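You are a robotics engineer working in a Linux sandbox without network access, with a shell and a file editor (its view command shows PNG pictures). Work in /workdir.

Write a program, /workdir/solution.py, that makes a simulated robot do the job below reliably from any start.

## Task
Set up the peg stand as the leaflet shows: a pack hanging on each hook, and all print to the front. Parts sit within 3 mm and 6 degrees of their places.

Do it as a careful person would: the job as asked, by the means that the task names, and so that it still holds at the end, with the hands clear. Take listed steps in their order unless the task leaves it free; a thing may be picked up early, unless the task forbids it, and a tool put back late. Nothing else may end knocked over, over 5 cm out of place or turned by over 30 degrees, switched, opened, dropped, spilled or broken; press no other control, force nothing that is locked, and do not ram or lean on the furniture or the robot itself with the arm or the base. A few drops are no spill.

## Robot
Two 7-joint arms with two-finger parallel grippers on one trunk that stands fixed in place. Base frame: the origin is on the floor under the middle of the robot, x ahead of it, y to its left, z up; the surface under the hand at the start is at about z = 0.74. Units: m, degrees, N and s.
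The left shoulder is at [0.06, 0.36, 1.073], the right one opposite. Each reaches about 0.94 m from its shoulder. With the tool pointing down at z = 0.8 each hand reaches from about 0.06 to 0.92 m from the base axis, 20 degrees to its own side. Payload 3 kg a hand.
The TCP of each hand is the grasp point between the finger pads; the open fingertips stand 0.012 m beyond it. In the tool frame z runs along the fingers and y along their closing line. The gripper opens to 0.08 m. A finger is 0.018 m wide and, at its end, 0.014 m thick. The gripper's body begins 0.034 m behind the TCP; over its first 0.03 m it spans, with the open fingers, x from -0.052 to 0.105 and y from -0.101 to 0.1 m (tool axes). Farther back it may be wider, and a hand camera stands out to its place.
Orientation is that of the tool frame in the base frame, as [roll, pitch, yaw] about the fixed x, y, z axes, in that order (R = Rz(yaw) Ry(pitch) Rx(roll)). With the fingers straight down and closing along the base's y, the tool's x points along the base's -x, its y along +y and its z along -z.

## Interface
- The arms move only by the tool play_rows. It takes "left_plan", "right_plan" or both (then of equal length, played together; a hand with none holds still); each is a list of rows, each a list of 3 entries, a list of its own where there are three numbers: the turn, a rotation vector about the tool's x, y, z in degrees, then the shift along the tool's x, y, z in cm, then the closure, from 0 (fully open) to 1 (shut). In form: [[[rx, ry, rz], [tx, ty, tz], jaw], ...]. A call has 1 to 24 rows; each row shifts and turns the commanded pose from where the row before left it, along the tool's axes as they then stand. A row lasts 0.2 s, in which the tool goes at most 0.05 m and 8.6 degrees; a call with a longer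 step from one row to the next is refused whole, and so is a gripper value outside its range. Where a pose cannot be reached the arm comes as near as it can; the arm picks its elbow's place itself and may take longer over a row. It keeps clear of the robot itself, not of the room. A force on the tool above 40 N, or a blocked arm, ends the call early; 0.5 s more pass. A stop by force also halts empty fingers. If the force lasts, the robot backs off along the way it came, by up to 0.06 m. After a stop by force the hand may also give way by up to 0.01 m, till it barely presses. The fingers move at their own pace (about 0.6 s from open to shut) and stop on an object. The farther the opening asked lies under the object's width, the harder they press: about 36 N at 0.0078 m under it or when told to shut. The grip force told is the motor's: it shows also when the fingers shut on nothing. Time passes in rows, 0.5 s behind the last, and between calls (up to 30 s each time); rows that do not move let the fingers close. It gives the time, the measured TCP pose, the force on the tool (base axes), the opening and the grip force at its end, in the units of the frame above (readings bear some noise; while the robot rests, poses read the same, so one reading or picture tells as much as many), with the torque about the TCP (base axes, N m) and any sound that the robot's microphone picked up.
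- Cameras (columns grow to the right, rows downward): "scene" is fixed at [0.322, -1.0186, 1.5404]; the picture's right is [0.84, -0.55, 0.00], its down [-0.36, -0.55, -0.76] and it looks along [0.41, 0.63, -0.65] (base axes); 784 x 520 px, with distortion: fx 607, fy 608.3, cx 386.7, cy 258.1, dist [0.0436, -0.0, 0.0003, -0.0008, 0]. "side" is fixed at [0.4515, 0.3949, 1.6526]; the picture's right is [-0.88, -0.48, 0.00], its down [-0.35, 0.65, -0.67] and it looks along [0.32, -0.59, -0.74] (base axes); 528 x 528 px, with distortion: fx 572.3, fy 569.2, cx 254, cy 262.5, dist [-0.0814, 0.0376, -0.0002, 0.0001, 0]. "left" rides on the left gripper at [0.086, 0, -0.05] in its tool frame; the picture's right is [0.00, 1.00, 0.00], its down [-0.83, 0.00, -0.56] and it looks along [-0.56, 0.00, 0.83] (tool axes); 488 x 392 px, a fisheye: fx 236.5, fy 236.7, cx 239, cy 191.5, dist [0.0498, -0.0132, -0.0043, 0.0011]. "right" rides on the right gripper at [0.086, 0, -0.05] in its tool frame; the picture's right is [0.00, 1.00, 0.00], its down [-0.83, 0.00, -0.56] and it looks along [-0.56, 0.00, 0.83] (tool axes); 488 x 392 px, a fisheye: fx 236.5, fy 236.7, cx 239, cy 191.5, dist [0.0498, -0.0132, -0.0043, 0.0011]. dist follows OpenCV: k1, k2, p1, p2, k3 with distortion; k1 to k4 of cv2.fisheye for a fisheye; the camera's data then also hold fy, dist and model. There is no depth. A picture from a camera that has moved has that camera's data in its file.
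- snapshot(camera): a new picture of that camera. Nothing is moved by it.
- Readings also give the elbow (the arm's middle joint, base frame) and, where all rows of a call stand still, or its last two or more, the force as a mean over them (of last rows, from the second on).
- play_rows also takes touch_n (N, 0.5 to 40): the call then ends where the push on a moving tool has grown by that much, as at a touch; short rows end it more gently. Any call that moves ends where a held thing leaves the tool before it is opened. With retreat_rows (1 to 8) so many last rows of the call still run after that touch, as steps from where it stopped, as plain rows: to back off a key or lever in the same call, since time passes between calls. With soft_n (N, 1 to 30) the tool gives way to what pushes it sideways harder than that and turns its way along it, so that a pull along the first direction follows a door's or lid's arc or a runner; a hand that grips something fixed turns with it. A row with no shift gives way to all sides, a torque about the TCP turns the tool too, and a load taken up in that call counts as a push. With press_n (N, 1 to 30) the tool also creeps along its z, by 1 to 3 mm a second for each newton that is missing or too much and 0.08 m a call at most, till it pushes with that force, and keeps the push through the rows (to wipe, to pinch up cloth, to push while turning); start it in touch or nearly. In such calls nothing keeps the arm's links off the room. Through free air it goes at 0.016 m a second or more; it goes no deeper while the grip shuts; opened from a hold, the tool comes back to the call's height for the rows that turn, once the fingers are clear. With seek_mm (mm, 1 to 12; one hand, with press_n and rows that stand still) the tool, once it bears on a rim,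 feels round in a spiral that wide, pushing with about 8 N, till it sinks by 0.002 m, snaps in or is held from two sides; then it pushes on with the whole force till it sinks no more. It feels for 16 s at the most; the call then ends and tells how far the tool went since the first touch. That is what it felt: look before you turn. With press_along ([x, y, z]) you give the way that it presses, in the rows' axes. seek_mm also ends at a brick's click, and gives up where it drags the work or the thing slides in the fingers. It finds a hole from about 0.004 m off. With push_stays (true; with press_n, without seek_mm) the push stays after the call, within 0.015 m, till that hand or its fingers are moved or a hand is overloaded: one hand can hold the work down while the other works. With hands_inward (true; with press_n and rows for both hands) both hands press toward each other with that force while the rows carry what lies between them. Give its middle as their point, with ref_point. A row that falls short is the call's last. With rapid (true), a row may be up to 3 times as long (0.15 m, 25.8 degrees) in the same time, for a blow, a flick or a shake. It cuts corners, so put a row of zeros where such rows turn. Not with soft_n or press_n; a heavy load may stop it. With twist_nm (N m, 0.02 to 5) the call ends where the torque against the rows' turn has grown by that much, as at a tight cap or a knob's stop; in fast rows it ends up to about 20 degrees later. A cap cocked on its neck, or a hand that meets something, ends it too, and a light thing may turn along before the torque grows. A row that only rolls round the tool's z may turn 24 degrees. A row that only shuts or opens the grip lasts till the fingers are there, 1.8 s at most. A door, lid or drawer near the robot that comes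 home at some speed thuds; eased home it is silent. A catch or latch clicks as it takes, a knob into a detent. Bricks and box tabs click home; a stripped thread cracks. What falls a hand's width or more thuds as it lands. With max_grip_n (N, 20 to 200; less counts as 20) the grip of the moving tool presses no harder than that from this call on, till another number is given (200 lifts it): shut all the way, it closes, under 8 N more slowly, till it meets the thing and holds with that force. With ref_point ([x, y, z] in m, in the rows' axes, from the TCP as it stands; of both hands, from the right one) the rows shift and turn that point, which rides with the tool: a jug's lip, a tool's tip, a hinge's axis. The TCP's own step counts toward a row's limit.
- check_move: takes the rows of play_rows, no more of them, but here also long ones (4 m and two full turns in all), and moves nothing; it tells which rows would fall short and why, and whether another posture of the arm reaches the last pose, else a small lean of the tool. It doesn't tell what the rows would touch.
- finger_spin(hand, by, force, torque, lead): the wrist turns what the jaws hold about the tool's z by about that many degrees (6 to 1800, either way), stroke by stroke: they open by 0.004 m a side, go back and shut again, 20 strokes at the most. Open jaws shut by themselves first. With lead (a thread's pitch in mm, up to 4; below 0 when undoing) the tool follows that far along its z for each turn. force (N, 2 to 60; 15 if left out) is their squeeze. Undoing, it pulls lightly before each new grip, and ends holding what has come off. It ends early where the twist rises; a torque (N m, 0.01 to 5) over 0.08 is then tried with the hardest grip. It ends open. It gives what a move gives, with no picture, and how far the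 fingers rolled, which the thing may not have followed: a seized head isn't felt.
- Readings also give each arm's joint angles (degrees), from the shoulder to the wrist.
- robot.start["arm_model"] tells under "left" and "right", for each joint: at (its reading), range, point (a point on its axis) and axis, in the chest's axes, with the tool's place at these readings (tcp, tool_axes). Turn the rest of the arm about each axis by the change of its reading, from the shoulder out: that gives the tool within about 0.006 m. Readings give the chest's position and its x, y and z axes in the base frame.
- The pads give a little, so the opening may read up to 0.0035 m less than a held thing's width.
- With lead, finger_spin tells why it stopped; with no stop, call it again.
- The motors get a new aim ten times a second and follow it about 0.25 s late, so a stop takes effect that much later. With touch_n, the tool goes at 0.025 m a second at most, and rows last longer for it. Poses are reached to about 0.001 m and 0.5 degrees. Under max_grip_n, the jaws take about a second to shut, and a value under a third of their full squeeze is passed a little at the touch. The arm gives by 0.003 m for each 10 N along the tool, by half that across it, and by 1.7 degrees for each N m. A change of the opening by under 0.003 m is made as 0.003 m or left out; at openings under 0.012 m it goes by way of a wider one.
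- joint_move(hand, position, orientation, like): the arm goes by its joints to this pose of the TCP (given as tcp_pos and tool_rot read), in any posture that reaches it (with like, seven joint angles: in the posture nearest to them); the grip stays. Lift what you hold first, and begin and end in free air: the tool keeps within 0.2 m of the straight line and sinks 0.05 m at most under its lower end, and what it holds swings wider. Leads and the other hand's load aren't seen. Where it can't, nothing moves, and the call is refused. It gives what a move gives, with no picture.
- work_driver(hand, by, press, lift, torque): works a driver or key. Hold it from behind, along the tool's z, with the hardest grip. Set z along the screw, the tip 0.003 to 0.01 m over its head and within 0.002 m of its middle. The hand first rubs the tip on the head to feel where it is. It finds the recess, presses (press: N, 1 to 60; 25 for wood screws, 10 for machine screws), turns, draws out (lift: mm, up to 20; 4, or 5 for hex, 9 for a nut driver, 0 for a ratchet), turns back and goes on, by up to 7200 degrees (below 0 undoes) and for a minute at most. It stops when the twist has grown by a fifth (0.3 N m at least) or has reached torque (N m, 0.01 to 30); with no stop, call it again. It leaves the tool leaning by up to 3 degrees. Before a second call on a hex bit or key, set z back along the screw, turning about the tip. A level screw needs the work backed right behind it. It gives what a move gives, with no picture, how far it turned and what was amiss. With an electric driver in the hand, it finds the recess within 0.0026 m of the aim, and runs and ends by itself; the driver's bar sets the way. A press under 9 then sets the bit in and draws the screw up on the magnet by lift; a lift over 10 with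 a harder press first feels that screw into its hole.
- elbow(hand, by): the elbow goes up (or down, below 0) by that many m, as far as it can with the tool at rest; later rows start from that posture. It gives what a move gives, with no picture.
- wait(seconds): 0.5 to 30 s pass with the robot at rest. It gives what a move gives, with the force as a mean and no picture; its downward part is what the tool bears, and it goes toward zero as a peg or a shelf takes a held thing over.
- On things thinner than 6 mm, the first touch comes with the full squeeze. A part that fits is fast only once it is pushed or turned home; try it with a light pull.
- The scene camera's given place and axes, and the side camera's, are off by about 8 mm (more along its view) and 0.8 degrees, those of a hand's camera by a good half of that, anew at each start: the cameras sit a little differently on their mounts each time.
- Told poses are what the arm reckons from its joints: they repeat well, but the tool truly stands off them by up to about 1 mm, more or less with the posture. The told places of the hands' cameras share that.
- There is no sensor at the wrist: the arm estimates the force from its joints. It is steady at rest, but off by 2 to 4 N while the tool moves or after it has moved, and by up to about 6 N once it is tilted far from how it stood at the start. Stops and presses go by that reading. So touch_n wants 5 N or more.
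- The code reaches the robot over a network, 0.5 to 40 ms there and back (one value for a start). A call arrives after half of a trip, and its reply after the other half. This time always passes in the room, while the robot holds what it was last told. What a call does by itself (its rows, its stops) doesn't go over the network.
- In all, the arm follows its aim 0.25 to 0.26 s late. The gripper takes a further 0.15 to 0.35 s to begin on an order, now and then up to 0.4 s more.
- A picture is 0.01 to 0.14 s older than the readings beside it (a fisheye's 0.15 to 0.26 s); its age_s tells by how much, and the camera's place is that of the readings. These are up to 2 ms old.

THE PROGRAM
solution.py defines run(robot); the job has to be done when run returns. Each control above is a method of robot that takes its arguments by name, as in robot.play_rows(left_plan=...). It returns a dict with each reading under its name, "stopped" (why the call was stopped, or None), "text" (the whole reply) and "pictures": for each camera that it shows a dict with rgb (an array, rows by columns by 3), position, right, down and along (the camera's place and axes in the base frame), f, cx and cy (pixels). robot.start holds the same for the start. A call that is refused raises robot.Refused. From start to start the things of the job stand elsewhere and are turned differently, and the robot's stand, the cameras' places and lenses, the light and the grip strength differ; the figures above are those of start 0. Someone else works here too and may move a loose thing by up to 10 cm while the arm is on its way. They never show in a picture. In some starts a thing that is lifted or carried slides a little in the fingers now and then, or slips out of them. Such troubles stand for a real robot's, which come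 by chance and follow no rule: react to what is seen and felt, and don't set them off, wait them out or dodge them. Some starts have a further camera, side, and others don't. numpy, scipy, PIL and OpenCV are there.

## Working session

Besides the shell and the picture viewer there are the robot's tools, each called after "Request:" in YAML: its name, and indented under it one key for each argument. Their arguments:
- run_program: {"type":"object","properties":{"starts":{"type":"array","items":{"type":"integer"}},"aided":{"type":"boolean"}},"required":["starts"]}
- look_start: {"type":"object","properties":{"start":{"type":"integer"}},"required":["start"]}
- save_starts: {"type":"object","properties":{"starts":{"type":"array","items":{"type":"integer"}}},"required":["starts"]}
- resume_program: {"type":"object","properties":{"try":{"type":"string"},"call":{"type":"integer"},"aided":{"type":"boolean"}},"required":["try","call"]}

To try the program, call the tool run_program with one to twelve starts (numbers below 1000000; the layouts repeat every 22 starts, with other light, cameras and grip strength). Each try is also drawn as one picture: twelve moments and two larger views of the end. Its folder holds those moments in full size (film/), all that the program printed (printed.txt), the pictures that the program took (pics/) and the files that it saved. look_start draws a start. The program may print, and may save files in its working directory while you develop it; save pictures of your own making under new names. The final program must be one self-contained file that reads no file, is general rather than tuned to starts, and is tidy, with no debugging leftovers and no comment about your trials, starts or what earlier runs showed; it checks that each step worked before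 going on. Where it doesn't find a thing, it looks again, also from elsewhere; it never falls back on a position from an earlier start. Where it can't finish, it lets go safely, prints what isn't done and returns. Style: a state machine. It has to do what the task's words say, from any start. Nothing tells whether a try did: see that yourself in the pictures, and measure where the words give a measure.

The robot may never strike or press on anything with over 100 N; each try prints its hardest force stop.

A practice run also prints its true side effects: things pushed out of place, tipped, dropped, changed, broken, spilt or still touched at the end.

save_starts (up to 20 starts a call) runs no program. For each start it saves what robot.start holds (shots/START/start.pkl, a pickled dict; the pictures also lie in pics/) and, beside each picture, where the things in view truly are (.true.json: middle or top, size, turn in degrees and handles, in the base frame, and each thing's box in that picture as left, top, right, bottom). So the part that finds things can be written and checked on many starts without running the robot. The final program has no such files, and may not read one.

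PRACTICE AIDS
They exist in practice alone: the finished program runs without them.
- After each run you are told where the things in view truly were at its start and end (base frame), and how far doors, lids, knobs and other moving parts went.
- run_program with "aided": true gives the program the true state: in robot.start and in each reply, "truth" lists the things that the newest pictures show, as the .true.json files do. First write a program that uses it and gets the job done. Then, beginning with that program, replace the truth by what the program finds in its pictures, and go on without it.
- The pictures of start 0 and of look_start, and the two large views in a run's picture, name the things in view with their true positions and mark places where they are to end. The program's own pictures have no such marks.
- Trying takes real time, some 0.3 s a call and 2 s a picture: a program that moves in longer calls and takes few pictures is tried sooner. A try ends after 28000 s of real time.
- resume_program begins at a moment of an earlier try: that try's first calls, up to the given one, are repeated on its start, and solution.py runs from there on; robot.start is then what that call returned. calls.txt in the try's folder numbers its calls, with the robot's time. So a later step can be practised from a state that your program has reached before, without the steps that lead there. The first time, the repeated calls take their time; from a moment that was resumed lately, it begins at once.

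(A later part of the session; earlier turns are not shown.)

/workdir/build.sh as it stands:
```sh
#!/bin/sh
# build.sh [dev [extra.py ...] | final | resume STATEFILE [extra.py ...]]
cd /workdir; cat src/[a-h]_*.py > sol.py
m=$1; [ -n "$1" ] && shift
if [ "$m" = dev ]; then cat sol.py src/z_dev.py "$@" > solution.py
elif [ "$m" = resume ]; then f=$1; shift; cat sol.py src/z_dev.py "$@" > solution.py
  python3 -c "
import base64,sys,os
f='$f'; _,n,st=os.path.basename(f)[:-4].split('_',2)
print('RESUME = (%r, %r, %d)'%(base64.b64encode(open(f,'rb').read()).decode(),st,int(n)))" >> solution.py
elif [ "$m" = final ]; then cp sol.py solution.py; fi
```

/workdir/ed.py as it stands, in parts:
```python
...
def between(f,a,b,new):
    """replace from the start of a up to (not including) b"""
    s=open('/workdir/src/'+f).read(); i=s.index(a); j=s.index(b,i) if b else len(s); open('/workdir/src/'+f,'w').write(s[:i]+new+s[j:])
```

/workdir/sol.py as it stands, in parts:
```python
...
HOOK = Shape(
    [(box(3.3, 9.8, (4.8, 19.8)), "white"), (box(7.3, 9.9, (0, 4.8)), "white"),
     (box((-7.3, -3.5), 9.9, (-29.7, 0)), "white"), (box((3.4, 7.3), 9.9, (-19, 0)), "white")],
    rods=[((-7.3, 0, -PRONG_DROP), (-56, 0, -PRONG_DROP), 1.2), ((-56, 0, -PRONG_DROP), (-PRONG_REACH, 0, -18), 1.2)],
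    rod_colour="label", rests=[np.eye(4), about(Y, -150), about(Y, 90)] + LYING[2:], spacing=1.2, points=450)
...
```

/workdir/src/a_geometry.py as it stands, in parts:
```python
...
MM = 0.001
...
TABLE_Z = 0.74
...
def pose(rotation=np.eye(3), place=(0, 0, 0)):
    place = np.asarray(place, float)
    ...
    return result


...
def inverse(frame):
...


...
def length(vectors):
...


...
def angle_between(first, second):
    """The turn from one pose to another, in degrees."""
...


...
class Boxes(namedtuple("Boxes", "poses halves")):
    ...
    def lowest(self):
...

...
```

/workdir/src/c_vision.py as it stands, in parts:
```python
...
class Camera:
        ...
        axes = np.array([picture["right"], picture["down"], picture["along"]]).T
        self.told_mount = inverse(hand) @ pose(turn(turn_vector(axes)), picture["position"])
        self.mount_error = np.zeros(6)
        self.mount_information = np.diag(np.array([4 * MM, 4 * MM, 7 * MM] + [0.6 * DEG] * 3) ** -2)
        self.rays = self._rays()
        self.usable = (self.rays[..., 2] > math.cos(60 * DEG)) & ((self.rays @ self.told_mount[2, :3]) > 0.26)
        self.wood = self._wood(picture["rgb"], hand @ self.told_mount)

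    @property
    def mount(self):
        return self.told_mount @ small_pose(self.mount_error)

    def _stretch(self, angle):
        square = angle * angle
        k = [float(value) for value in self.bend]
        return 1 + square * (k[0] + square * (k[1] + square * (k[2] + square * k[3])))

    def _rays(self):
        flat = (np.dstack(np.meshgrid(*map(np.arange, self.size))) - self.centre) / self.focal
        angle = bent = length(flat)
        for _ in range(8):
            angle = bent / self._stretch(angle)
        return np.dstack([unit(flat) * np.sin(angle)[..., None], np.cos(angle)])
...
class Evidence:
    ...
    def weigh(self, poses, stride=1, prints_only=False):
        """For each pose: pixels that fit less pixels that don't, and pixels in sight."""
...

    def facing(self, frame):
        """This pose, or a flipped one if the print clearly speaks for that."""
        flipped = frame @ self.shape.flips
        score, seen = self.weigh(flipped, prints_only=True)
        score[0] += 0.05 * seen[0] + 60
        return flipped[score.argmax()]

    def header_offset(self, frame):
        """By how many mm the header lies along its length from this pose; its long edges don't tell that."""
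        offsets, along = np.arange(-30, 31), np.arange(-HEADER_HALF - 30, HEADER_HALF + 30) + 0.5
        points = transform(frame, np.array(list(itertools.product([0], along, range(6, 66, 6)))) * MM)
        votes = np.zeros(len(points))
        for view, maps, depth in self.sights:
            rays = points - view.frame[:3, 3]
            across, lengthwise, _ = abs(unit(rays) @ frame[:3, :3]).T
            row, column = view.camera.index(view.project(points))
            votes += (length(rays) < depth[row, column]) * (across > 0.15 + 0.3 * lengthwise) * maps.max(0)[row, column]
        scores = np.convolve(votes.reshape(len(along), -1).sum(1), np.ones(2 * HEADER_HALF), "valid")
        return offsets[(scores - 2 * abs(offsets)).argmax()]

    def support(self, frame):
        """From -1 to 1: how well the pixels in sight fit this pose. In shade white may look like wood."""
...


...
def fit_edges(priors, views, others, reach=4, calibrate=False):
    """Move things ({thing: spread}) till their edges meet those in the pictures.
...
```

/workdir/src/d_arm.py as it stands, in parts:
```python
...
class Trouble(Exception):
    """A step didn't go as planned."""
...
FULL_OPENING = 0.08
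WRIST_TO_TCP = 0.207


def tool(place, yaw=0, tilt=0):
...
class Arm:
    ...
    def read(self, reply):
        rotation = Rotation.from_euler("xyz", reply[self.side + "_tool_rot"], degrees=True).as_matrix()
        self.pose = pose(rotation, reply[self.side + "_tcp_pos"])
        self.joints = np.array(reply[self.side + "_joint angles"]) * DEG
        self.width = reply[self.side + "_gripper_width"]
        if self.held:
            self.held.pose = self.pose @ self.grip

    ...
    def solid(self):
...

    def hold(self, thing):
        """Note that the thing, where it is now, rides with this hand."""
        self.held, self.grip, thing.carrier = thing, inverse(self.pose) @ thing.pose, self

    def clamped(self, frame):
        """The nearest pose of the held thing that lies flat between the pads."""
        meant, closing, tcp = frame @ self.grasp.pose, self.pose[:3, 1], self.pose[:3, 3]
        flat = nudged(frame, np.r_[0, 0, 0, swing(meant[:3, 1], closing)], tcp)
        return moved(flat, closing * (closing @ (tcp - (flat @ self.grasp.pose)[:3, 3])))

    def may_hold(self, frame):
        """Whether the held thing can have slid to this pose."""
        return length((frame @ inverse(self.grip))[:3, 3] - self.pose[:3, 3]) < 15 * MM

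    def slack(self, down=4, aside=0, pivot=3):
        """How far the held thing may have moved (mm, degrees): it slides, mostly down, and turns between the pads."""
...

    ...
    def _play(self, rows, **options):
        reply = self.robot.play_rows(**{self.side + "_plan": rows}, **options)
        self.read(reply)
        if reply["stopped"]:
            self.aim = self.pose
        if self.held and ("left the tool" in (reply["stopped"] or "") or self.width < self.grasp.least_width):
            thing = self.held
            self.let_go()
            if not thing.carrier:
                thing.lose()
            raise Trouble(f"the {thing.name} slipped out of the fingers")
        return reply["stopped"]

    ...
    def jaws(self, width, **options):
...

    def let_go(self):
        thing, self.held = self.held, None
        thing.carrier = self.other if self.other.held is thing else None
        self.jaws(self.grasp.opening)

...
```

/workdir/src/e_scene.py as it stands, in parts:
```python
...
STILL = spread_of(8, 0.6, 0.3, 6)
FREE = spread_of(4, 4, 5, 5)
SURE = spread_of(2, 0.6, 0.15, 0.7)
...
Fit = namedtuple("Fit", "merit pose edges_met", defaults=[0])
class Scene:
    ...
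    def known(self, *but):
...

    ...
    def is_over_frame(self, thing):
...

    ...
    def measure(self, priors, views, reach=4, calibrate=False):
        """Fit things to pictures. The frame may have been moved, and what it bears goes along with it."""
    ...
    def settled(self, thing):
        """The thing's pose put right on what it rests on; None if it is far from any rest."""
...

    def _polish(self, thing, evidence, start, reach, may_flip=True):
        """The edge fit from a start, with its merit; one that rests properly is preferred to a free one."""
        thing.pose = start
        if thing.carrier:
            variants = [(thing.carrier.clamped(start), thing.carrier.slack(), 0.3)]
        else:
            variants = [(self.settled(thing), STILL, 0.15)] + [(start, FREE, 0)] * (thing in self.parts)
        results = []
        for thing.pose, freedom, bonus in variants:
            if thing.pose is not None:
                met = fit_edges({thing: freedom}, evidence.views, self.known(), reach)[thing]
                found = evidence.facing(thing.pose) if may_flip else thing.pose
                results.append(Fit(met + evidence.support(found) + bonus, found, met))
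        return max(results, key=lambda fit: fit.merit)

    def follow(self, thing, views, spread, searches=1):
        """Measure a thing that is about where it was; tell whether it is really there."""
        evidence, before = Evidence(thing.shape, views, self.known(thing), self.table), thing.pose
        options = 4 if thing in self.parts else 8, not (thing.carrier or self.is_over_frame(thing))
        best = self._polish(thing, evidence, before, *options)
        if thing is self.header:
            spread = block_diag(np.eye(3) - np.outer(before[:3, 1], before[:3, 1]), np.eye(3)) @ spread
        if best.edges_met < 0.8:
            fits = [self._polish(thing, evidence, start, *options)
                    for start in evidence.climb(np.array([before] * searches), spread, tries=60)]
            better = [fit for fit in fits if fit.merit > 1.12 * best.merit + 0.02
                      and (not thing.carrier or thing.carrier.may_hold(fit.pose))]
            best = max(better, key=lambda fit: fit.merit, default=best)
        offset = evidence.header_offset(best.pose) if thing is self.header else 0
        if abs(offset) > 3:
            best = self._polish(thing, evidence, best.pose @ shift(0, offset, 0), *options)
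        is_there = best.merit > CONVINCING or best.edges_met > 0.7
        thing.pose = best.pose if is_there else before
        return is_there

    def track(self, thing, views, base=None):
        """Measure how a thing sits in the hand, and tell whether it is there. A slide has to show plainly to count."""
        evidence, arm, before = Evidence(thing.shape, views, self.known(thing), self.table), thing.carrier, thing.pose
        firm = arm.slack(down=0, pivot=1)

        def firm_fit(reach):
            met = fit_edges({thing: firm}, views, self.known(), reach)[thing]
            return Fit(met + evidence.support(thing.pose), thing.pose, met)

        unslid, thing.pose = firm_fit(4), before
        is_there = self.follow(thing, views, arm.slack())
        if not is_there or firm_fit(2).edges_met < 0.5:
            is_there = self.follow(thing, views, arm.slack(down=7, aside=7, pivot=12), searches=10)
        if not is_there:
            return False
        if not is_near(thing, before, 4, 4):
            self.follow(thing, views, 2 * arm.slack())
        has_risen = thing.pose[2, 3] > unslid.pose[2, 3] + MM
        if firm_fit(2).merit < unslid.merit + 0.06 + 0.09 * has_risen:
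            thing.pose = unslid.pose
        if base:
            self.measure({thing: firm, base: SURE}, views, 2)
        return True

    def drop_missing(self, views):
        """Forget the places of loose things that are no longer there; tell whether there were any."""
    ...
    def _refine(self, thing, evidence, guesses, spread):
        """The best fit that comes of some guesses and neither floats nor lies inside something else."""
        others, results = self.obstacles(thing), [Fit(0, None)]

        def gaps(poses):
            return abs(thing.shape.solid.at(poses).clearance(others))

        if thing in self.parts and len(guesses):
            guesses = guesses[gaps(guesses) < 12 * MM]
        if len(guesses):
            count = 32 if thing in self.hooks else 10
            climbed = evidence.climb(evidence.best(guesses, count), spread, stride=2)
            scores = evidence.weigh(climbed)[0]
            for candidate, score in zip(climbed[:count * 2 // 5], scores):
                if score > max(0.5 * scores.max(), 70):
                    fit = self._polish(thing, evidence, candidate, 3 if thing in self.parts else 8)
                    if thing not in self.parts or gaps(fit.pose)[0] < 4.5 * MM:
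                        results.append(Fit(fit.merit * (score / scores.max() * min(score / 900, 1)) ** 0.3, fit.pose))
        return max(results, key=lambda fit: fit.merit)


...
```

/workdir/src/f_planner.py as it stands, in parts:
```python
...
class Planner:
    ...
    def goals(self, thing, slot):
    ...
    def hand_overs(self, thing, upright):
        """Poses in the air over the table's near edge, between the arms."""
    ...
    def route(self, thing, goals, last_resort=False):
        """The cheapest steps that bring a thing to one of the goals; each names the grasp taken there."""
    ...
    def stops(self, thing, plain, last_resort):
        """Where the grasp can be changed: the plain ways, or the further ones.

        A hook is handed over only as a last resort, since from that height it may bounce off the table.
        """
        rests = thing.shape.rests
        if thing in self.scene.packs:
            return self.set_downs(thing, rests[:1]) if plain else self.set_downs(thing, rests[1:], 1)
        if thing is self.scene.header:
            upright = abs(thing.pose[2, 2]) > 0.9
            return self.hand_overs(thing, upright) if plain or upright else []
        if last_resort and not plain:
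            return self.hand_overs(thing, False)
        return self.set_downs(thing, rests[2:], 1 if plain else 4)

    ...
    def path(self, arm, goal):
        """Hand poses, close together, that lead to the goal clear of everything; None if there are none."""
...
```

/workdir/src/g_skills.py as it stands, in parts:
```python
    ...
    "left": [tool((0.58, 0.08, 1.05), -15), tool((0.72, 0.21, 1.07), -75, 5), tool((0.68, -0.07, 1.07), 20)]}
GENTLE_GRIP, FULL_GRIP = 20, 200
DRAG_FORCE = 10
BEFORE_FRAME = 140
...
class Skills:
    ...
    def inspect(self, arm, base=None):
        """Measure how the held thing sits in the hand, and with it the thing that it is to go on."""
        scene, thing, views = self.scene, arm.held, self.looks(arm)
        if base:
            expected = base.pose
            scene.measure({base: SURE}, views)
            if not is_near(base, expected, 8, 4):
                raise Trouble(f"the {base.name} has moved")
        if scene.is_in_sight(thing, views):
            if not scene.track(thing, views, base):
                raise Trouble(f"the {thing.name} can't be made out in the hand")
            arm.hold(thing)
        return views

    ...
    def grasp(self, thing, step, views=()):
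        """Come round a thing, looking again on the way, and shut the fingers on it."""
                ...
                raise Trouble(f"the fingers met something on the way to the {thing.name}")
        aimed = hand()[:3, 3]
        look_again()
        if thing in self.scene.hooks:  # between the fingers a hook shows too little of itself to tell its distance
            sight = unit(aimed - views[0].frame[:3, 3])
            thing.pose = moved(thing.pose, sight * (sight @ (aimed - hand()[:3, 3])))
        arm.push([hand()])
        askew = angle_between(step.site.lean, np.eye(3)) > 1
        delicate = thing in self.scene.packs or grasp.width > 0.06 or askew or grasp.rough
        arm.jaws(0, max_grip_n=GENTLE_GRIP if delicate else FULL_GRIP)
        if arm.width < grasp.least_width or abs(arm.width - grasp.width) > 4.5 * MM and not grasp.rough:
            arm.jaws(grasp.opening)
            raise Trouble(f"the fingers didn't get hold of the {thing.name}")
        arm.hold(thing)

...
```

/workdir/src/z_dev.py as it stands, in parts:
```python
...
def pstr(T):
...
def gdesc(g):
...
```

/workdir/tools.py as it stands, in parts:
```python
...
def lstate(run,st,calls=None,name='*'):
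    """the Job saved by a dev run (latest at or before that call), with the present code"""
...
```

```bash
cd /workdir && ls runs | tail -22; for d in runs/03[3-5]*; do echo == $d; head -c 1500 $d/printed.txt; done; sed -n 120,150p src/b_shapes.py
```

```text
026_start81
027_start82
027_start83
027_start84
027_start85
027_start86
027_start87
027_start88
027_start89
027_start90
027_start91
027_start92
027_start93
028_start82
028_start92
029_start82
030_start82
031_start82
032_start82
033_start82
034_start82
035_start82
== runs/033_start82
['t: 1061.9', 'right_tcp_pos: [0.6548, -0.5197, 0.9931]', 'right_tool_rot: [106.6, 36.0, -19.6]', 'right_contact_force: [1.5, 0.7, 1.9]', 'right_mean force: [1.31, 0.81, 2.06]', 'right_torque: [0.16, 0.08, 0.21]', 'right_gripper_width: 0.0', 'right_finger_force: 16.1', 'right_joint angles: [137.1, -82.2, -94.6, 84.4, -129.8, 154.2, -176.9]', 'right_elbow: [0.346, -0.513, 1.1089]', "right joints allow a turn about the tool's z of: [310.0, -40.0]"]
== runs/034_start82
44.5 0.0456 2.4 None
44 0.0454 4.2 None
44 0.0454 4.6 None
44 0.0454 4.3 None
43.5 0.0454 4.6 None
43.5 0.0454 4.5 None
43 0.0454 6.3 None
43 0.0454 6.4 None
43 0.0454 6.1 None
43 0.0454 6.1 None
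43 0.0454 6.1 None
lift 0.0454 6.1 None
down 0.0454 6.0 None
61 0.0613 0.1 None
== runs/035_start82
42: 45.1 8.7  | 42: 45.1 9.1  | 41.5: 45.1 10.5  | 41.5: 45.1 10.0  | 41: 45.1 10.2  | 41: 45.1 10.4  | 41: 45.1 10.8  | 40.5: 44.8 13.1  | 40.5: 44.8 12.5  | 40: 44.8 13.4  | 40: 44.8 12.7  | 40: 44.8 12.5  | 39.5: 44.8 13.0  | 39.5: 44.8 13.0  | 39: 44.5 13.1  | 39: 44.5 13.6  | 38: 43.7 17.5  | 38: 43.7 16.6  | 41: 44.2 8.4  | 41: 44.2 8.7  | away: 61.0 0.0  | 41: 41.2 0.0  | 36: 36.1 0.0  | 15.5: 15.1 0.0  | 0: 0.0 17.4  | 61: 60.8 0.0 
RACK = Shape([(box(20, 105, (0, 5)), "brown"), (box(3, 90, (5, RACK_TOP)), "brown")], spacing=3)

HOOK = Shape(
    [(box(3.3, 9.8, (4.8, 19.8)), "white"), (box(7.3, 9.9, (0, 4.8)), "white"),
     (box((-7.3, -3.5), 9.9, (-29.7, 0)), "white"), (box((3.4, 7.3), 9.9, (-19, 0)), "white")],
    rods=[((-7.3, 0, -PRONG_DROP), (-56, 0, -PRONG_DROP), 1.2), ((-56, 0, -PRONG_DROP), (-PRONG_REACH, 0, -18), 1.2)],
    rod_colour="label", rests=[np.eye(4), about(Y, -150), about(Y, 90)] + LYING[2:], spacing=1.2, points=450)

PACKS = {colour: Shape(
    [(box(9.7, 22.6, (0, 78.2)), colour), (box(1.1, 22.6, (78.2, 86.4)), colour),
     (box(1.1, 22.6, (HOLE_TOP, PACK_HEIGHT)), colour)]
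    + [(part, colour) for side in (-1, 1) for part in (
        box(1.1, (7.9 * side, 22.6 * side), (86.4, HOLE_TOP)),
        box(1.1, (0, 10 * side), (0, 4.5), shift(0, 0, HOLE_TOP) @ about(X, -27 * side)))],
    prints=[(box((9.6, 11), 23, (0, 78.2)), "label")], rests=[np.eye(4)] + LYING, flips=[about(Z, 180)], points=700)
    for colour in ("red", "blue", "yellow")}


def header_board(bottom):
    """The header's part and its prints, with its lower edge at that height."""
    base = shift(0, 0, bottom)
    return ([(box(2, HEADER_HALF, (0, HEADER_HEIGHT), base), "pale")],
            [(box((-3, -1.9), HEADER_HALF, (0, HEADER_HEIGHT), base), "pink"),
             (box((-3, -1.9), 114, (39, 60), base), "title")])


HEADER = Shape(*header_board(0), rests=LYING[:2], spacing=3, points=1000,
               flips=[about(Z, 180)] + [shift(0, 0, HEADER_HEIGHT) @ about(axis, 180) for axis in (X, Y)])

HOLDER_PARTS = [(box(15, 160, (0, HOLDER_FLOOR)), "brown")] + [
    (box((2.5 * side, 8 * side), 146, (HOLDER_FLOOR, HOLDER_TOP)), "brown") for side in (-1, 1)]
```

```bash
cd /workdir && grep -n "header" runs/028_start82/log.txt | grep -v "track\|follow\|measure\|in seat" | cut -c1-260 | tail -40; ls runs/028_start82/state_* | tail -20; cat t_flip.py; grep -n "def lstate" -A 22 tools.py
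```

```text
221: 539.4 #372 PUT ('header', None) cpu 78
223: 551.3 #376    LOST header (0.7236 -0.1483 0.9888)[ 15.  -10.8  -2.4]
224: 551.3 #376 TROUBLE the header slipped out of the fingers
225: 551.3 #376 RECOVER ('header', None) cpu 78
226: 551.3 #376 CHOOSE ('header', None) cpu 78
227: 551.3 #376 SEARCH ('header', None) cpu 78
228: 565.1 #385    find header [101, 102, 103] [2.11, 2.1, 2.1]  (0.7538 -0.1394 0.7555)[-174.7  -89.8  178. ] ERR [-0.2 -0.4 -0.6] yaw 175.0 tilt 90.2/90
229: 565.1 #385 CHOOSE ('header', None) cpu 81
230: 565.1 #385 PLAN ('header', None) cpu 81
233: 565.1 #385 DRAG ('header', None) cpu 85
236: 596.4 #394    LOST header (0.6412 -0.0744 0.7555)[-174.7  -89.8  178. ]
237: 596.4 #394 CHOOSE ('header', None) cpu 85
238: 596.4 #394 SEARCH ('header', None) cpu 85
239: 621.0 #406    find header [105, 106, 107] [2.07, 2.07, 2.07]  (0.5765 -0.0787 0.7428)[171.5 -89.8   9.1] ERR [-0.5  0.7  0.7] yaw 8.1 tilt 90.2/90
240: 621.0 #406 CHOOSE ('header', None) cpu 88
241: 621.0 #406 PLAN ('header', None) cpu 88
243: 621.0 #406 PICK ('header', None) cpu 104
248: 659.6 #421 PLAN ('header', None) cpu 105
250: 659.6 #421 HAND_OVER ('header', None) cpu 118
253: 680.9 #423 RECOVER ('header', None) cpu 118
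254: 685.6 #426    LOST header (0.5849 0.1003 0.9400)[-90.  -89.9 -89.9]
255: 685.6 #426 TROUBLE the header slipped out of the fingers
256: 685.6 #426 RECOVER ('header', None) cpu 118
257: 685.6 #426 CHOOSE ('header', None) cpu 118
258: 685.6 #426 SEARCH ('header', None) cpu 118
259: 702.1 #436    find header [111, 112, 113] [2.05, 2.05, 2.05]  (0.5837 0.0998 0.7431)[ -11.2  -89.9 -168.8] ERR [-1.3 -0.2  1.2] yaw -168.8 tilt 89.9/90
260: 702.1 #436 CHOOSE ('header', None) cpu 120
261: 702.1 #436 PLAN ('header', None) cpu 120
263: 702.1 #436 PICK ('header', None) cpu 134
268: 742.0 #453 PLAN ('header', None) cpu 135
270: 742.0 #453 HAND_OVER ('header', None) cpu 148
277: 793.2 #477 PLAN ('header', None) cpu 150
279: 793.2 #477 HAND_OVER ('header', None) cpu 159
286: 843.4 #502 PLAN ('header', None) cpu 161
288: 843.4 #502 PUT ('header', None) cpu 161
312: 884.7 #535 CHECK ('header', None) cpu 167
316: 886.3 #539 CHOOSE ('header', None) cpu 167
317: 886.3 #539 REVIEW ('header', None) cpu 167
333: 897.7 #546 FINISH ('header', None) cpu 171
334: 903.9 #547 END [('red pack', array([-1.8, -0.1,  1.9,  0. ,  0.2,  0.5])), ('blue pack', array([ 0.6, -0.3,  0.6, -0.1,  0.2,  0.3])), ('yellow pack', array([-0.1,  0.4, -0.1,  0.4,  0.4,  1.2])), ('header', array([ 0.2,  0.7,  0.1,  0.2, -1.1,  0.2]))]
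runs/028_start82/state_0332_plan.bin
runs/028_start82/state_0350_plan.bin
runs/028_start82/state_0372_plan.bin
runs/028_start82/state_0376_choose.bin
runs/028_start82/state_0376_recover.bin
runs/028_start82/state_0385_choose.bin
runs/028_start82/state_0385_plan.bin
runs/028_start82/state_0394_choose.bin
runs/028_start82/state_0406_choose.bin
runs/028_start82/state_0406_plan.bin
runs/028_start82/state_0421_plan.bin
runs/028_start82/state_0423_recover.bin
runs/028_start82/state_0426_choose.bin
runs/028_start82/state_0426_recover.bin
runs/028_start82/state_0436_choose.bin
runs/028_start82/state_0436_plan.bin
runs/028_start82/state_0453_plan.bin
runs/028_start82/state_0477_plan.bin
runs/028_start82/state_0502_plan.bin
runs/028_start82/state_0539_choose.bin
from tools import *
import sol as S, re
rows=[]
for run in map(int,sys.argv[1].split(',')):
  for f in sorted(glob.glob('runs/%03d_start*/log.txt'%run)):
    st=f.split('start')[1].split('/')[0]; seen=set(); out={'header':[], 'pack':[]}
    for l in open(f):
        m=re.search(r'follow (header|\w+ pack) \[([\d, ]+)\] True',l)
        if not m or m.group(0) in seen: continue
        seen.add(m.group(0)); ns=[int(k) for k in m.group(2).split(',')]
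        if len(ns)>3: continue
        got=[lv(run,n,st) for n in ns]; k=int(np.argmax(ns)); sc,d=got[k][1:]
        th=next(t for t in sc.things if t.name==m.group(1)); i=sc.things.index(th)
        if th.pose is None or not (d['held'][i] or sc.is_over_frame(th)): continue
        ev=S.Evidence(th.shape,[g[0] for g in got],sc.known(th),sc.table)
        s,n=ev.weigh(th.pose@th.shape.flips,prints_only=True)
        j=1+s[1:].argmax(); out['header' if th is sc.header else 'pack'].append((s[j]-s[0],n[0],j))
    h=out['header']; p=out['pack']
    print(run,st,'H',' '.join('%.2f/%dk'%(a/(n+1),n/1e3) for a,n,j in h),'| P worst',' '.join('%.2f/%d'%(a/(n+1),n) for a,n,j in sorted(p,key=lambda q:-(q[0]-.05*q[1]))[:2]),flush=True)
117:def lstate(run,st,calls=None,name='*'):
118-    """the Job saved by a dev run (latest at or before that call), with the present code"""
119-    import importlib, types
120-    m=sys.modules.get('devsol')
121-    if m is None:
122-        m=sys.modules['devsol']=types.ModuleType('devsol'); exec(compile(open('/workdir/sol.py').read()+open('/workdir/src/z_dev.py').read(),'devsol','exec'),m.__dict__)
123-        m.DEV['log']=sys.stdout
124-    fs=[f for f in sorted(glob.glob(rundir(run,st)+'state_*_%s.bin'%name)) if calls is None or int(f.split('state_')[1][:4])<=calls]
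125-    job=m.load_state(open(fs[-1],'rb').read(),None); m.DEV['job']=job
126-    return m,job
127-
128-def pv(run,st,name,cal,w=0.036):
129-    """View of a picture of a run without logs; cal=(run, view no) of a dev run of the same start and hand"""
130-    import sol as S
131-    f=rundir(run,st)+'pics/'+name; j=json.load(open(f+'.json')); rgb=cv2.imread(f+'.png')[...,::-1].copy()
132-    v,sc,d=lv(cal[0],cal[1],st); c=v.camera; assert d['side'] in name
133-    F=S.pose(S.turn(S.turn_vector(np.array([j['right'],j['down'],j['along']]).T)),j['position'])
134-    hand=F@S.inverse(c.told_mount)
135-    v=S.View(c,rgb,hand,S.finger_boxes(w).at(hand)); v.rgb=rgb; v.n=name
136-    return v,sc
```

```bash
cd /workdir && cat > tmp/e.py <<'EOF'
import sys; sys.path.insert(0,'/workdir'); from ed import *
# light grip
sub('d_arm.py', '''WRIST_TO_TCP = 0.207
''', '''WRIST_TO_TCP = 0.207
GENTLE_GRIP, FULL_GRIP = 20, 200
''')
sub('g_skills.py', '''GENTLE_GRIP, FULL_GRIP = 20, 200
''', '')
sub('d_arm.py', '''        self.width = reply[self.side + "_gripper_width"]
''', '''        self.width, self.squeeze = reply[self.side + "_gripper_width"], reply[self.side + "_finger_force"]
''')
sub('d_arm.py', '''    def hold(self, thing):
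''', '''    @property
    def is_empty(self):
        """Whether the jaws, shut for the present grasp, have nothing between them."""
        return self.width < self.grasp.least_width or self.squeeze < 2

    def hold(self, thing):
''')
sub('d_arm.py', '''    def clamped(self, frame):
''', '''    def hold_as(self, flipped):
        """Note that the held thing is the other way round than it was taken to be."""
        self.grasp = self.grasp._replace(pose=inverse(flipped) @ self.held.pose @ self.grasp.pose)
        self.held.pose = flipped
        self.hold(self.held)

    def clamped(self, frame):
''')
sub('d_arm.py', '''        return length((frame @ inverse(self.grip))[:3, 3] - self.pose[:3, 3]) < 15 * MM
''', '''        slide = length((frame @ inverse(self.grip))[:3, 3] - self.pose[:3, 3])
        return slide < (15 if self.held.shape is HOOK else 35) * MM
''')
sub('d_arm.py', '''or self.width < self.grasp.least_width):''', '''or self.is_empty):''')
sub('d_arm.py', '''    def let_go(self):
''', '''    def pinch(self):
        """Shut the jaws by small steps till they just press, for a thing that a firm grip would dent."""
        for width in np.arange(max(self.grasp.width - 4 * MM, 0), -3 * MM, -3.2 * MM):
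            self.jaws(width, max_grip_n=GENTLE_GRIP)
            if self.squeeze > 5 or self.width < self.grasp.least_width:
                break

    def let_go(self):
''')
sub('g_skills.py', '''        delicate = thing in self.scene.packs or grasp.width > 0.06 or askew or grasp.rough
        arm.jaws(0, max_grip_n=GENTLE_GRIP if delicate else FULL_GRIP)
        if arm.width < grasp.least_width or abs(arm.width - grasp.width) > 4.5 * MM and not grasp.rough:
''', '''        if thing in self.scene.packs:
            arm.pinch()
        else:
            arm.jaws(0, max_grip_n=GENTLE_GRIP if grasp.width > 0.06 or askew or grasp.rough else FULL_GRIP)
        if arm.is_empty or abs(arm.width - grasp.width) > 4.5 * MM and not grasp.rough:
''')
# flips
between('c_vision.py', '    def facing(self, frame):', '    def header_offset', '''    def facing(self, frame, expected, lead):
        """Of this pose and its flips the one most like the expected, unless the print speaks by a lead for another."""
        flipped = frame @ self.shape.flips
        score, seen = self.weigh(flipped, prints_only=True)
        return flipped[(score - (lead * seen.max() + 40) * angle_between(flipped, expected) / 180).argmax()]

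''')
between('e_scene.py', '    def _polish(self', '    def follow(', '''    def print_lead(self, thing):
        """By what share of its pixels a flip has to fit better. A hand or the frame hides and mimics a pack's label."""
        return 0.02 if thing is self.header else 0.6 if thing.carrier or self.is_over_frame(thing) else 0.05

    def _polish(self, thing, evidence, start, reach, expected):
        """The edge fit from a start, with its merit; one that rests properly is preferred to a free one."""
        thing.pose = start
        if thing.carrier:
            variants = [(thing.carrier.clamped(start), thing.carrier.slack(), 0.3)]
        else:
            variants = [(self.settled(thing), STILL, 0.15)] + [(start, FREE, 0)] * (thing in self.parts)
        results = []
        for thing.pose, freedom, bonus in variants:
            if thing.pose is not None:
                met = fit_edges({thing: freedom}, evidence.views, self.known(), reach)[thing]
                found = thing.pose if thing.carrier else evidence.facing(thing.pose, expected, self.print_lead(thing))
                is_sunk = freedom is FREE and thing.solid.lowest() < TABLE_Z - 2.5 * MM
                results.append(Fit(met + evidence.support(found) + bonus - is_sunk, found, met * (not is_sunk)))
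        return max(results, key=lambda fit: fit.merit)

''')
sub('e_scene.py', '''        options = 4 if thing in self.parts else 8, not (thing.carrier or self.is_over_frame(thing))
''', '''        options = 4 if thing in self.parts else 8, before
''')
sub('e_scene.py', '''                    fit = self._polish(thing, evidence, candidate, 3 if thing in self.parts else 8)
''', '''                    expected = candidate if thing.last_pose is None else thing.last_pose
                    fit = self._polish(thing, evidence, candidate, 3 if thing in self.parts else 8, expected)
''')
sub('e_scene.py', '''            self.measure({thing: firm, base: SURE}, views, 2)
        return True
''', '''            self.measure({thing: firm, base: SURE}, views, 2)
        arm.hold_as(evidence.facing(thing.pose, before, self.print_lead(thing)))
        return True
''')
sub('d_arm.py', '''    def hold_as(self, flipped):
        """Note that the held thing is the other way round than it was taken to be."""
        self.grasp = self.grasp._replace(pose=inverse(flipped) @ self.held.pose @ self.grasp.pose)
        self.held.pose = flipped
''', '''    def hold_as(self, facing):
        """Note how the held thing sits in the hand, and which way round: as it was taken to be, or flipped."""
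        self.grasp = self.grasp._replace(pose=inverse(facing) @ self.held.pose @ self.grasp.pose)
        self.held.pose = facing
''')
sub('g_skills.py', '''            if not scene.track(thing, views, base):
                raise Trouble(f"the {thing.name} can't be made out in the hand")
            arm.hold(thing)
''', '''            expected = thing.pose
            if not scene.track(thing, views, base):
                raise Trouble(f"the {thing.name} can't be made out in the hand")
            if angle_between(thing.pose, expected) > 135:
                raise Trouble(f"the {thing.name} is the wrong way round in the hand")
''')
sub('f_planner.py', '''            upright = abs(thing.pose[2, 2]) > 0.9
            return self.hand_overs(thing, upright) if plain or upright else []
''', '''            upright = thing.pose[2, 2] > 0.9
            return self.hand_overs(thing, upright and plain) if plain or upright else []
''')
EOF
python tmp/e.py && ./build.sh && grep -n "def angle_between" -A 6 src/a_geometry.py && grep -n "def lowest" -A 6 src/*.py && awk 'length>120{print FILENAME": "FNR}' src/[a-h]*.py
cat > t_up.py <<'EOF'
from tools import *
import time
m,job=lstate(28,82,502,'plan'); sc=job.scene; h=sc.header; arm=h.carrier
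print(arm.side, m.gdesc(arm.grasp), m.pstr(h.pose))
arm.hold_as(h.pose@h.shape.flips[2]); print(m.gdesc(arm.grasp), m.pstr(h.pose))
t=time.time(); job.planner.route(h, job.planner.goals(h,None)); print(time.time()-t)
m,job=lstate(28,82,539,'choose'); sc=job.scene; h=sc.header
h.pose=h.pose@h.shape.flips[2]
t=time.time(); job.planner.route(h, job.planner.goals(h,None)); print(time.time()-t)
EOF
python t_up.py
```

```text
85:def angle_between(first, second):
86-    """The turn from one pose to another, in degrees."""
87-    trace = (first[..., :3, :3] * second[..., :3, :3]).sum((-1, -2))
88-    return np.arccos(np.clip((trace - 1) / 2, -1, 1)) / DEG
89-
90-
91-def swing(start, end):
src/a_geometry.py:114:    def lowest(self):
src/a_geometry.py-115-        return (self.poses[:, 2, 3] - (abs(self.poses[:, 2, :3]) * self.halves).sum(1)).min()
src/a_geometry.py-116-
src/a_geometry.py-117-    def entry(self, eye, offsets):
src/a_geometry.py-118-        """Where the rays eye + t * offsets first meet a box, as t."""
src/a_geometry.py-119-        start = self.local(eye[None])
src/a_geometry.py-120-        slope = 1 / (offsets @ self.poses[:, :3, :3] + 1e-15)
right x[ 0 25 64] from[  0 -37  93] cam[0 9 4] (0.6207 0.1246 0.9145)[ -0.4 -44.8  90.3]
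x[  0 -25   6] from[  0  37 -93] cam[ 0 -9 -4] (0.6205 0.0753 0.9642)[179.6 -44.8  90.3]
   0.0 #0    route hand-over (0.6200 0.0650 0.9400)[ 90.   0. 180.] left x[ 0 50 66] from[ 0 53 85] cam[ 0  8 -5] | hand-over (0.6200 0.1000 0.9050)[0. 0. 0.] right x[  0 -50  68] from[  0 -67  74] cam[0 7 7] | posts lean0 right 
11.175726652145386
   0.0 #0    route origin lean0 left x[   0 -130   35] from[  0 -87 -50] cam[ 0 -5  9] | hand-over (0.6200 0.1350 0.9400)[-90.   0. 180.] right x[ 0  0 68] from[  0 -67  74] cam[0 7 7] | posts lean0 right 
16.810956478118896
```

```bash
cd /workdir && cat > tmp/e.py <<'EOF'
import sys; sys.path.insert(0,'/workdir'); from ed import *
sub('e_scene.py', '''                is_sunk = freedom is FREE and thing.solid.lowest() < TABLE_Z - 2.5 * MM
                results.append(Fit(met + evidence.support(found) + bonus - is_sunk, found, met * (not is_sunk)))
''', '''                is_sunk = freedom is FREE and thing.solid.lowest() < TABLE_Z - 2.5 * MM
                results.append(Fit(met + evidence.support(found) + bonus - 0.3 * is_sunk, found, met))
''')
EOF
python tmp/e.py && ./build.sh && cat t_r82.py && python t_r82.py 2>&1 | tail -20; cat t_r92.py; python t_r92.py 60 59 | tail
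```

```text
from tools import *
import sol as S
def V(n,w=.036): return pv(27,82,n+'_right',(28,91),w)[0]
_,sc,d=lv(28,91,82); y=sc.packs[2]
pol=S.Scene._polish
def p(s,t,ev,start,*a):
    r=pol(s,t,ev,start,*a)
    if VERB: print('     polish start',perr(start,planned),'->',perr(r.pose,planned),'merit %.2f met %.2f'%(r.merit,r.edges_met))
    return r
S.Scene._polish=p
ims=[]
for finds,follows in ((['634','637','640'],['646']),(['649','652'],['656','660']),(['775','778','781'],['785'])):
    y.pose=None; y.last_pose=None; VERB=0
    vs=[V(n) for n in finds]; print(finds, sc.find(y,vs)); planned=y.pose; VERB=1
    views=[]
    for n in follows:
        views.insert(0,V(n)); r=sc.follow(y,views,S.STILL); print('  ',n,r,perr(y.pose,planned))
    got=y.pose; m=y.middle
    for y.pose in (planned,got): ims.append(dotview(views[0],y,sc.known(y),m,.13,480))
save('a',grid(ims[0::2]+ims[1::2],3))
['634', '637', '640'] True
     polish start [0. 0. 0. 0. 0. 0.] -> [ 3.9  0.6 -1.5  0.1 -0.2  0.6] merit 1.59 met 0.57
     polish start [ 1.8  1.1  0.4  0.4 -0.6  0.3] -> [ 3.9  0.7 -1.5  0.  -0.2  0.6] merit 1.58 met 0.57
   646 True [ 3.9  0.6 -1.5  0.1 -0.2  0.6]
['649', '652'] True
     polish start [0. 0. 0. 0. 0. 0.] -> [ 0.6  0.4  0.2 -0.  -0.   0.3] merit 1.69 met 0.70
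     polish start [ 1.1  0.2 -0.4 -1.  -0.4  0.3] -> [ 0.5  0.3  0.2 -0.   0.   0.2] merit 1.69 met 0.70
   656 True [ 0.6  0.4  0.2 -0.  -0.   0.3]
     polish start [ 0.6  0.4  0.2 -0.  -0.   0.3] -> [ 0.7  0.3  0.   0.4 -0.2  0.4] merit 1.59 met 0.60
     polish start [ 0.9  0.1  0.3 -0.3  0.   0.3] -> [ 0.7  0.3  0.   0.4 -0.2  0.4] merit 1.59 met 0.60
   660 True [ 0.7  0.3  0.   0.4 -0.2  0.4]
['775', '778', '781'] True
     polish start [0. 0. 0. 0. 0. 0.] -> [ 0.4 -0.9 -0.7 -0.3 -0.1 -0.8] merit 1.50 met 0.62
     polish start [-1.9  5.4 -0.5 -0.2  0.   2.6] -> [ 0.6 -0.9 -0.7 -0.3 -0.1 -0.9] merit 1.48 met 0.61
   785 True [ 0.4 -0.9 -0.7 -0.3 -0.1 -0.8]
from tools import *
import sol as S, types
R,L=int(sys.argv[1]),int(sys.argv[2])
def V(n,w): return pv(27,92,n,(28,R if 'right' in n else L),w)[0]
_,sc,d=lv(28,R,92); b=sc.packs[1]
b.pose=None
vs=[V(n+'_right',.061) for n in ('243','248','252')]; sc.find(b,vs); 
hand=vs[-1].hand@S.shift(0,0,0); print('found',b.pose[:3,3])
# the grasp that was made
gs=S.pack_grasps(b.shape); g=min(gs,key=lambda g:S.length((b.pose@g.pose-hand)[:3,3])*1e3+S.angle_between(b.pose@g.pose,hand)); print(g.pose.round(3), perr(b.pose@g.pose,hand))
pol=S.Scene._polish
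def p(s,t,ev,start,*a):
    r=pol(s,t,ev,start,*a)
    if VERB: print('     polish start',perr(start,before),'->',perr(r.pose,before),'merit %.2f met %.2f'%(r.merit,r.edges_met))
    return r
S.Scene._polish=p; VERB=1
ims=[]
arm=S.Arm.__new__(S.Arm); arm.grasp=g; arm.pose=hand; b.pose=arm.clamped(b.pose); arm.hold(b)
for r,l in (('261_right','263_left'),('265_right','267_left'),('271_right','274_left')):
    vr,vl=V(r,.045),V(l,.08); vl.robot_parts=S.Boxes.join([vl.robot_parts,S.hand_boxes(.045).at(vr.hand)])
    arm.pose=vr.hand; before=b.pose=arm.pose@arm.grip
    ok=sc.track(b,[vr,vl]); print(r,ok,perr(b.pose,before)); arm.hold(b)
    ims.append(dotview(vr,b,sc.known(b),b.middle,.17,480))
save('a',grid(ims,3))
     polish start [ -0.3   0.5 -22.2  -0.1  -0.2  -0.2] -> [ -0.9   1.5 -22.6   0.6   0.7   0.2] merit 1.88 met 0.74
     polish start [ -0.6   2.1 -22.6   0.8   0.8   0.5] -> [ -0.3   1.5 -22.7   0.6   0.8   0.3] merit 1.88 met 0.75
     polish start [ -1.    3.5 -22.7   2.    0.5   0.6] -> [ -0.6   1.5 -22.6   0.6   0.8   0.3] merit 1.88 met 0.75
261_right True [ -0.2   2.1 -22.7   0.8   0.8   0.7]
     polish start [0. 0. 0. 0. 0. 0.] -> [ 0.  -0.6 -0.  -0.1  0.1 -0.3] merit 1.83 met 0.69
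     polish start [-1.6  0.2 -0.1  0.5  0.5 -0.1] -> [-0.3 -0.6  0.  -0.1 -0.  -0.4] merit 1.84 met 0.70
265_right True [0.1 0.4 0.  0.  0.  0.3]
     polish start [0. 0. 0. 0. 0. 0.] -> [ 0.1 -1.1 -0.  -0.2  0.  -0.7] merit 1.76 met 0.65
     polish start [-1.  -0.5 -0.8  0.3  0.4 -0. ] -> [-0.  -1.1  0.  -0.2  0.  -0.7] merit 1.77 met 0.65
271_right True [0.1 0.2 0.  0.  0.  0. ]
```

```bash
cd /workdir && ./build.sh resume runs/028_start82/state_0502_plan.bin && sed -n 500,504p runs/028_start82/calls.txt | cut -c1-160; cat src/x_inject.py
```

```text
500 839.1 s play_rows
501 840.4 s play_rows
502 843.4 s play_rows
503 847.4 s play_rows
504 852.1 s play_rows

# ---- practice: let things fall on purpose, to try the recovery
CHANCE = dict(hook=1.0, pack=0.0, header=0.0); STOP_AFTER = None; SEED = 0
_play0 = Arm._play
def _play(arm, rows, **o):
    th = arm.held
    if th is None or arm.other.held: return _play0(arm, rows, **o)
    sc = DEV['job'].scene; rng = DEV.setdefault('rng', np.random.default_rng(int(abs(arm.camera.focal[0]) * 1000) + SEED)); plans = DEV.setdefault('plans', {})
    kind = th.name.split()[-1]; key = (kind, DEV['job'].task.slot)
    if key not in plans:
        u = rng.random()
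        plans[key] = None if rng.random() > CHANCE[kind] else ['way', rng.uniform(0.05, {'header': 1.0}.get(kind, 0.6))] if u < {'hook': .15, 'pack': .4, 'header': .6}[kind] else \
            ['x', rng.uniform(-130, -5 if kind != 'pack' else -70)] if u < .6 or kind != 'hook' else ['z', rng.uniform(25, 46)]
    p = plans[key]
    if p is None: return _play0(arm, rows, **o)
    T = arm.pose
    for k, (r, t, c) in enumerate(rows):
        T = T @ pose(turn(np.array(r) * DEG), np.array(t) / 100); x, y, z = (inverse(sc.frame.pose) @ T @ arm.grip)[:3, 3] * 1e3
        if p[0] == 'way': p[1] -= length(np.array(t)) / 100
        near = DEV.get('staged') == key and abs(y) < 100
        if x < -125 and abs(y) < 100 and z > 30: DEV['staged'] = key
        if p[0] == 'way' and p[1] < 0 or p[0] == 'x' and near and x > p[1] or p[0] == 'z' and near and x > -8 and z - BAR_TOP < p[1]:
            plans[key] = None; log('INJECT', th.name, p[0], np.round([x, y, z]))
            side = arm.side + '_plan'; still = [0, 0, 0]
            arm.robot.play_rows(**{side: rows[:k + 1]}, **o)
            arm.robot.play_rows(**{side: [[still, still, max(0, 1 - (arm.width + 0.012) / 0.08)]] * 5})
            real = arm.robot.play_rows
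            arm.robot.play_rows = lambda **k: (arm.robot.__dict__.pop('play_rows'), dict(real(**k), stopped='left the tool'))[1]
            return _play0(arm, [[still, still, max(0, 1 - (arm.width + 0.012) / 0.08)]])
    return _play0(arm, rows, **o)
Arm._play = _play
def _at_plan(job):
    if STOP_AFTER and STOP_AFTER(job): log('STOPPED FOR PRACTICE'); raise SystemError('stop')
DEV['at_plan'] = _at_plan
```

Request:
resume_program:
  try: "028_start82"
  call: 502
  aided: true

```text
start 82: the program ran to its end; ended at 1076 s after 149 calls; force stops 0; side effects: none; picture: runs/036_start82/film.png
truly, at the start (base frame, m): display hook middle [0.68, 0.215, 0.785], turned -90.0 degrees; pack of hair pins middle [0.726, -0.608, 0.793], turned -96.0 degrees; display hook middle [0.68, 0.15, 0.785], turned -90.0 degrees; pack of hair ties middle [0.711, -0.36, 0.793], turned 169.0 degrees; display hook middle [0.68, 0.085, 0.785], turned -90.0 degrees; pack of hair clips middle [0.657, -0.617, 0.793], turned 57.0 degrees; header board middle [0.845, 0.18, 0.781], turned -90.0 degrees; peg stand frame middle [0.76, -0.15, 0.848], turned -90.0 degrees
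truly, at the end (base frame, m): display hook middle [0.77, -0.066, 0.899], turned -90.0 degrees; pack of hair pins middle [0.764, -0.066, 0.839], turned -90.0 degrees; display hook middle [0.77, -0.15, 0.899], turned -90.0 degrees; pack of hair ties middle [0.766, -0.15, 0.839], turned -90.0 degrees; display hook middle [0.77, -0.235, 0.899], turned -90.0 degrees; pack of hair clips middle [0.765, -0.235, 0.839], turned -90.0 degrees; header board middle [0.8, -0.15, 0.975], turned -90.0 degrees
PUT: the header is the wrong way round in the hand
PUT: the header slipped out of the fingers
The stand is set up.
```

```bash
cd /workdir && cat runs/036_start82/log.txt | grep -v "follow\|measure" | cut -c1-230 | head -70
```

```text
   0.0 #502 PLAN ('header', None) cpu 1
   0.0 #502    route posts lean0 right 
   0.0 #502 PUT ('header', None) cpu 1
 858.9 #510    track header [127, 128] True moved [ 0.1 -0.4  0.2 -0.2 -0.2 -0.2] ERR [0.4 1.  0.4] yaw 179.8 tilt 0.8/179
 861.7 #514    track header [129, 130] True moved [-0.1 -0.4  0.1  0.   0.  -0. ] ERR [0.4 0.7 0.6] yaw 179.7 tilt 0.8/179
 861.7 #514    header in seat [-0.3 -1.9 39.5 -0.7 -0.1 -0.3]
 866.8 #520    track header [131, 132] True moved [ -0.1  -0.4  70.2 180.   -0.6   0.5] ERR [0.6 0.7 0.9] yaw 179.8 tilt 179.8/180
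 866.8 #520 TROUBLE the header is the wrong way round in the hand
 866.8 #520 RECOVER ('header', None) cpu 4
 873.3 #526    track header [133, 134] True moved [ 0.1 -0.4 -0.2  0.3  0.3 -0.1] ERR [0.7 0.6 0.2] yaw 179.7 tilt 179.7/180
 873.3 #526 CHOOSE ('header', None) cpu 5
 873.3 #526 PLAN ('header', None) cpu 5
 873.3 #526    route hand-over (0.6200 0.0650 0.9400)[ 90.   0. 180.] left x[ 0 50 66] from[ 0 53 85] cam[ 0  8 -5] | hand-over (0.6200 0.1000 0.9050)[0. 0. 0.] right x[  0 -50  68] from[  0 -67  74] cam[0 7 7] | posts lean0 right
 873.3 #526 HAND_OVER ('header', None) cpu 16
 900.2 #534    track header [135, 136] True moved [-0.4  0.2  0.4 -0.1  0.1 -0.6] ERR [-0.3  0.2 -1.4] yaw -158.7 tilt 90.2/90
 919.1 #548    jaws left 0 {'max_grip_n': 200} -> 0.0039 F [-1.2  0.   3.7]
 923.6 #550 PLAN ('header', None) cpu 19
 923.6 #550    route hand-over (0.6200 0.1000 0.9050)[0. 0. 0.] right x[  0 -50  68] from[  0 -67  74] cam[0 7 7] | posts lean0 right 
 923.6 #550 HAND_OVER ('header', None) cpu 27
 949.1 #558    track header [140, 141] True moved [ 0.4  0.1  0.3  0.2 -0.3  0. ] ERR [-0.3  0.6  0.2] yaw 0.3 tilt 0.6/0
 966.7 #572    jaws right 0 {'max_grip_n': 200} -> 0.0036 F [-1.9 -0.7 -0.1]
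 971.4 #574 PLAN ('header', None) cpu 29
 971.4 #574    route posts lean0 right 
 971.4 #574 PUT ('header', None) cpu 29
 979.2 #577    LOST header (0.6492 -0.0889 0.9040)[-2.2  0.8  0.7]
 979.2 #577 TROUBLE the header slipped out of the fingers
 979.2 #577 RECOVER ('header', None) cpu 29
 979.2 #577 CHOOSE ('header', None) cpu 29
 979.2 #577 SEARCH ('header', None) cpu 29
 991.6 #586    find header [145, 146, 147] [1.97, 1.97, 1.97]  (0.6404 -0.0471 0.7430)[ 0.1 -0.4  0.3] ERR [ 0.2 -0.2  3. ] yaw 0.3 tilt 0.4/0
 991.6 #586 CHOOSE ('header', None) cpu 32
 991.6 #586 PLAN ('header', None) cpu 32
 991.6 #586    route origin lean0 right x[ 0 50 64] from[  0 -21  98] cam[  0 -10  -2] | posts lean0 right 
 991.6 #586 PICK ('header', None) cpu 34
1012.1 #600    jaws right 0 {'max_grip_n': 200} -> 0.0034 F [0.6 0.3 1.5]
1016.0 #602    jaws right 0 {'max_grip_n': 200} -> 0.0034 F [0.2 0.7 0.5]
1016.0 #602 PLAN ('header', None) cpu 35
1016.0 #602    route posts lean0 right 
1016.0 #602 PUT ('header', None) cpu 35
1024.5 #609    track header [151, 152] True moved [-0.9 14.2 -8.3  4.9  0.5 -0.2] ERR [-0.8  0.7  1.1] yaw -0.4 tilt 5.1/5
1027.6 #613    track header [153, 154] True moved [-0.3 -0.1  0.2  0.  -0.4 -0.1] ERR [-1.3  0.6  1.2] yaw -0.4 tilt 5.1/5
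1027.6 #613    header in seat [-1.  13.  29.   5.2  0.2 -0.3]
1031.6 #618    track header [155, 156] True moved [-0.1 -0.2  0.3 -0.2 -0.   0.1] ERR [-1.7  0.7  1.2] yaw 0.0 tilt 0.4/0
1031.6 #618    header in seat [ 0.  -0.3 37.9 -0.2  0.3  0.2]
1036.9 #624    track header [157, 158] True moved [-0.  -0.   0.1  0.  -0.1  0. ] ERR [-0.9  0.9  1.8] yaw -0.3 tilt 0.0/0
1036.9 #624    header in seat [-0.4  0.1 21.5  0.1  0.  -0.2]
1042.1 #627    feel right True left [ 0.  -1.6 13.1  0.4  0.  -0.2] F [-0.3 -2.   2.2]
1043.6 #631    track header [159, 160] True moved [-0.1  2.4 -2.   2.3  0.4  0. ] ERR [-0.6  0.5  0.9] yaw -0.2 tilt 2.6/2
1043.6 #631    header in seat [-0.6  1.6  9.7  2.6  0.4 -0.2]
1048.2 #633    feel right True left [-0.2  1.2  2.3  0.1 -0.   0.1] F [-0.8  0.3  2.6]
1049.8 #637    track header [161, 162] True moved [-0.5 -0.4  0.4 -0.4  0.2 -0.2] ERR [-1.4  1.   1.4] yaw -0.2 tilt 0.5/0
1049.8 #637    header in seat [-0.   0.   0.8 -0.3  0.3 -0.1]
1055.3 #639 CHECK ('header', None) cpu 42
1056.8 #643 CHOOSE ('header', None) cpu 42
1056.8 #643 REVIEW ('header', None) cpu 42
1068.3 #650 FINISH ('header', None) cpu 46
1075.7 #651 END [('red pack', array([-1.6, -0.5,  1.2, -0. ,  0.1,  0.6])), ('blue pack', array([0.5, 0.3, 0.6, 0.1, 0.3, 0.3])), ('yellow pack', array([-0.8,  0.1,  0.7,  0.2,  1. ,  0.9])), ('header', array([ 1. ,  0.3, -0.2,  0
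```

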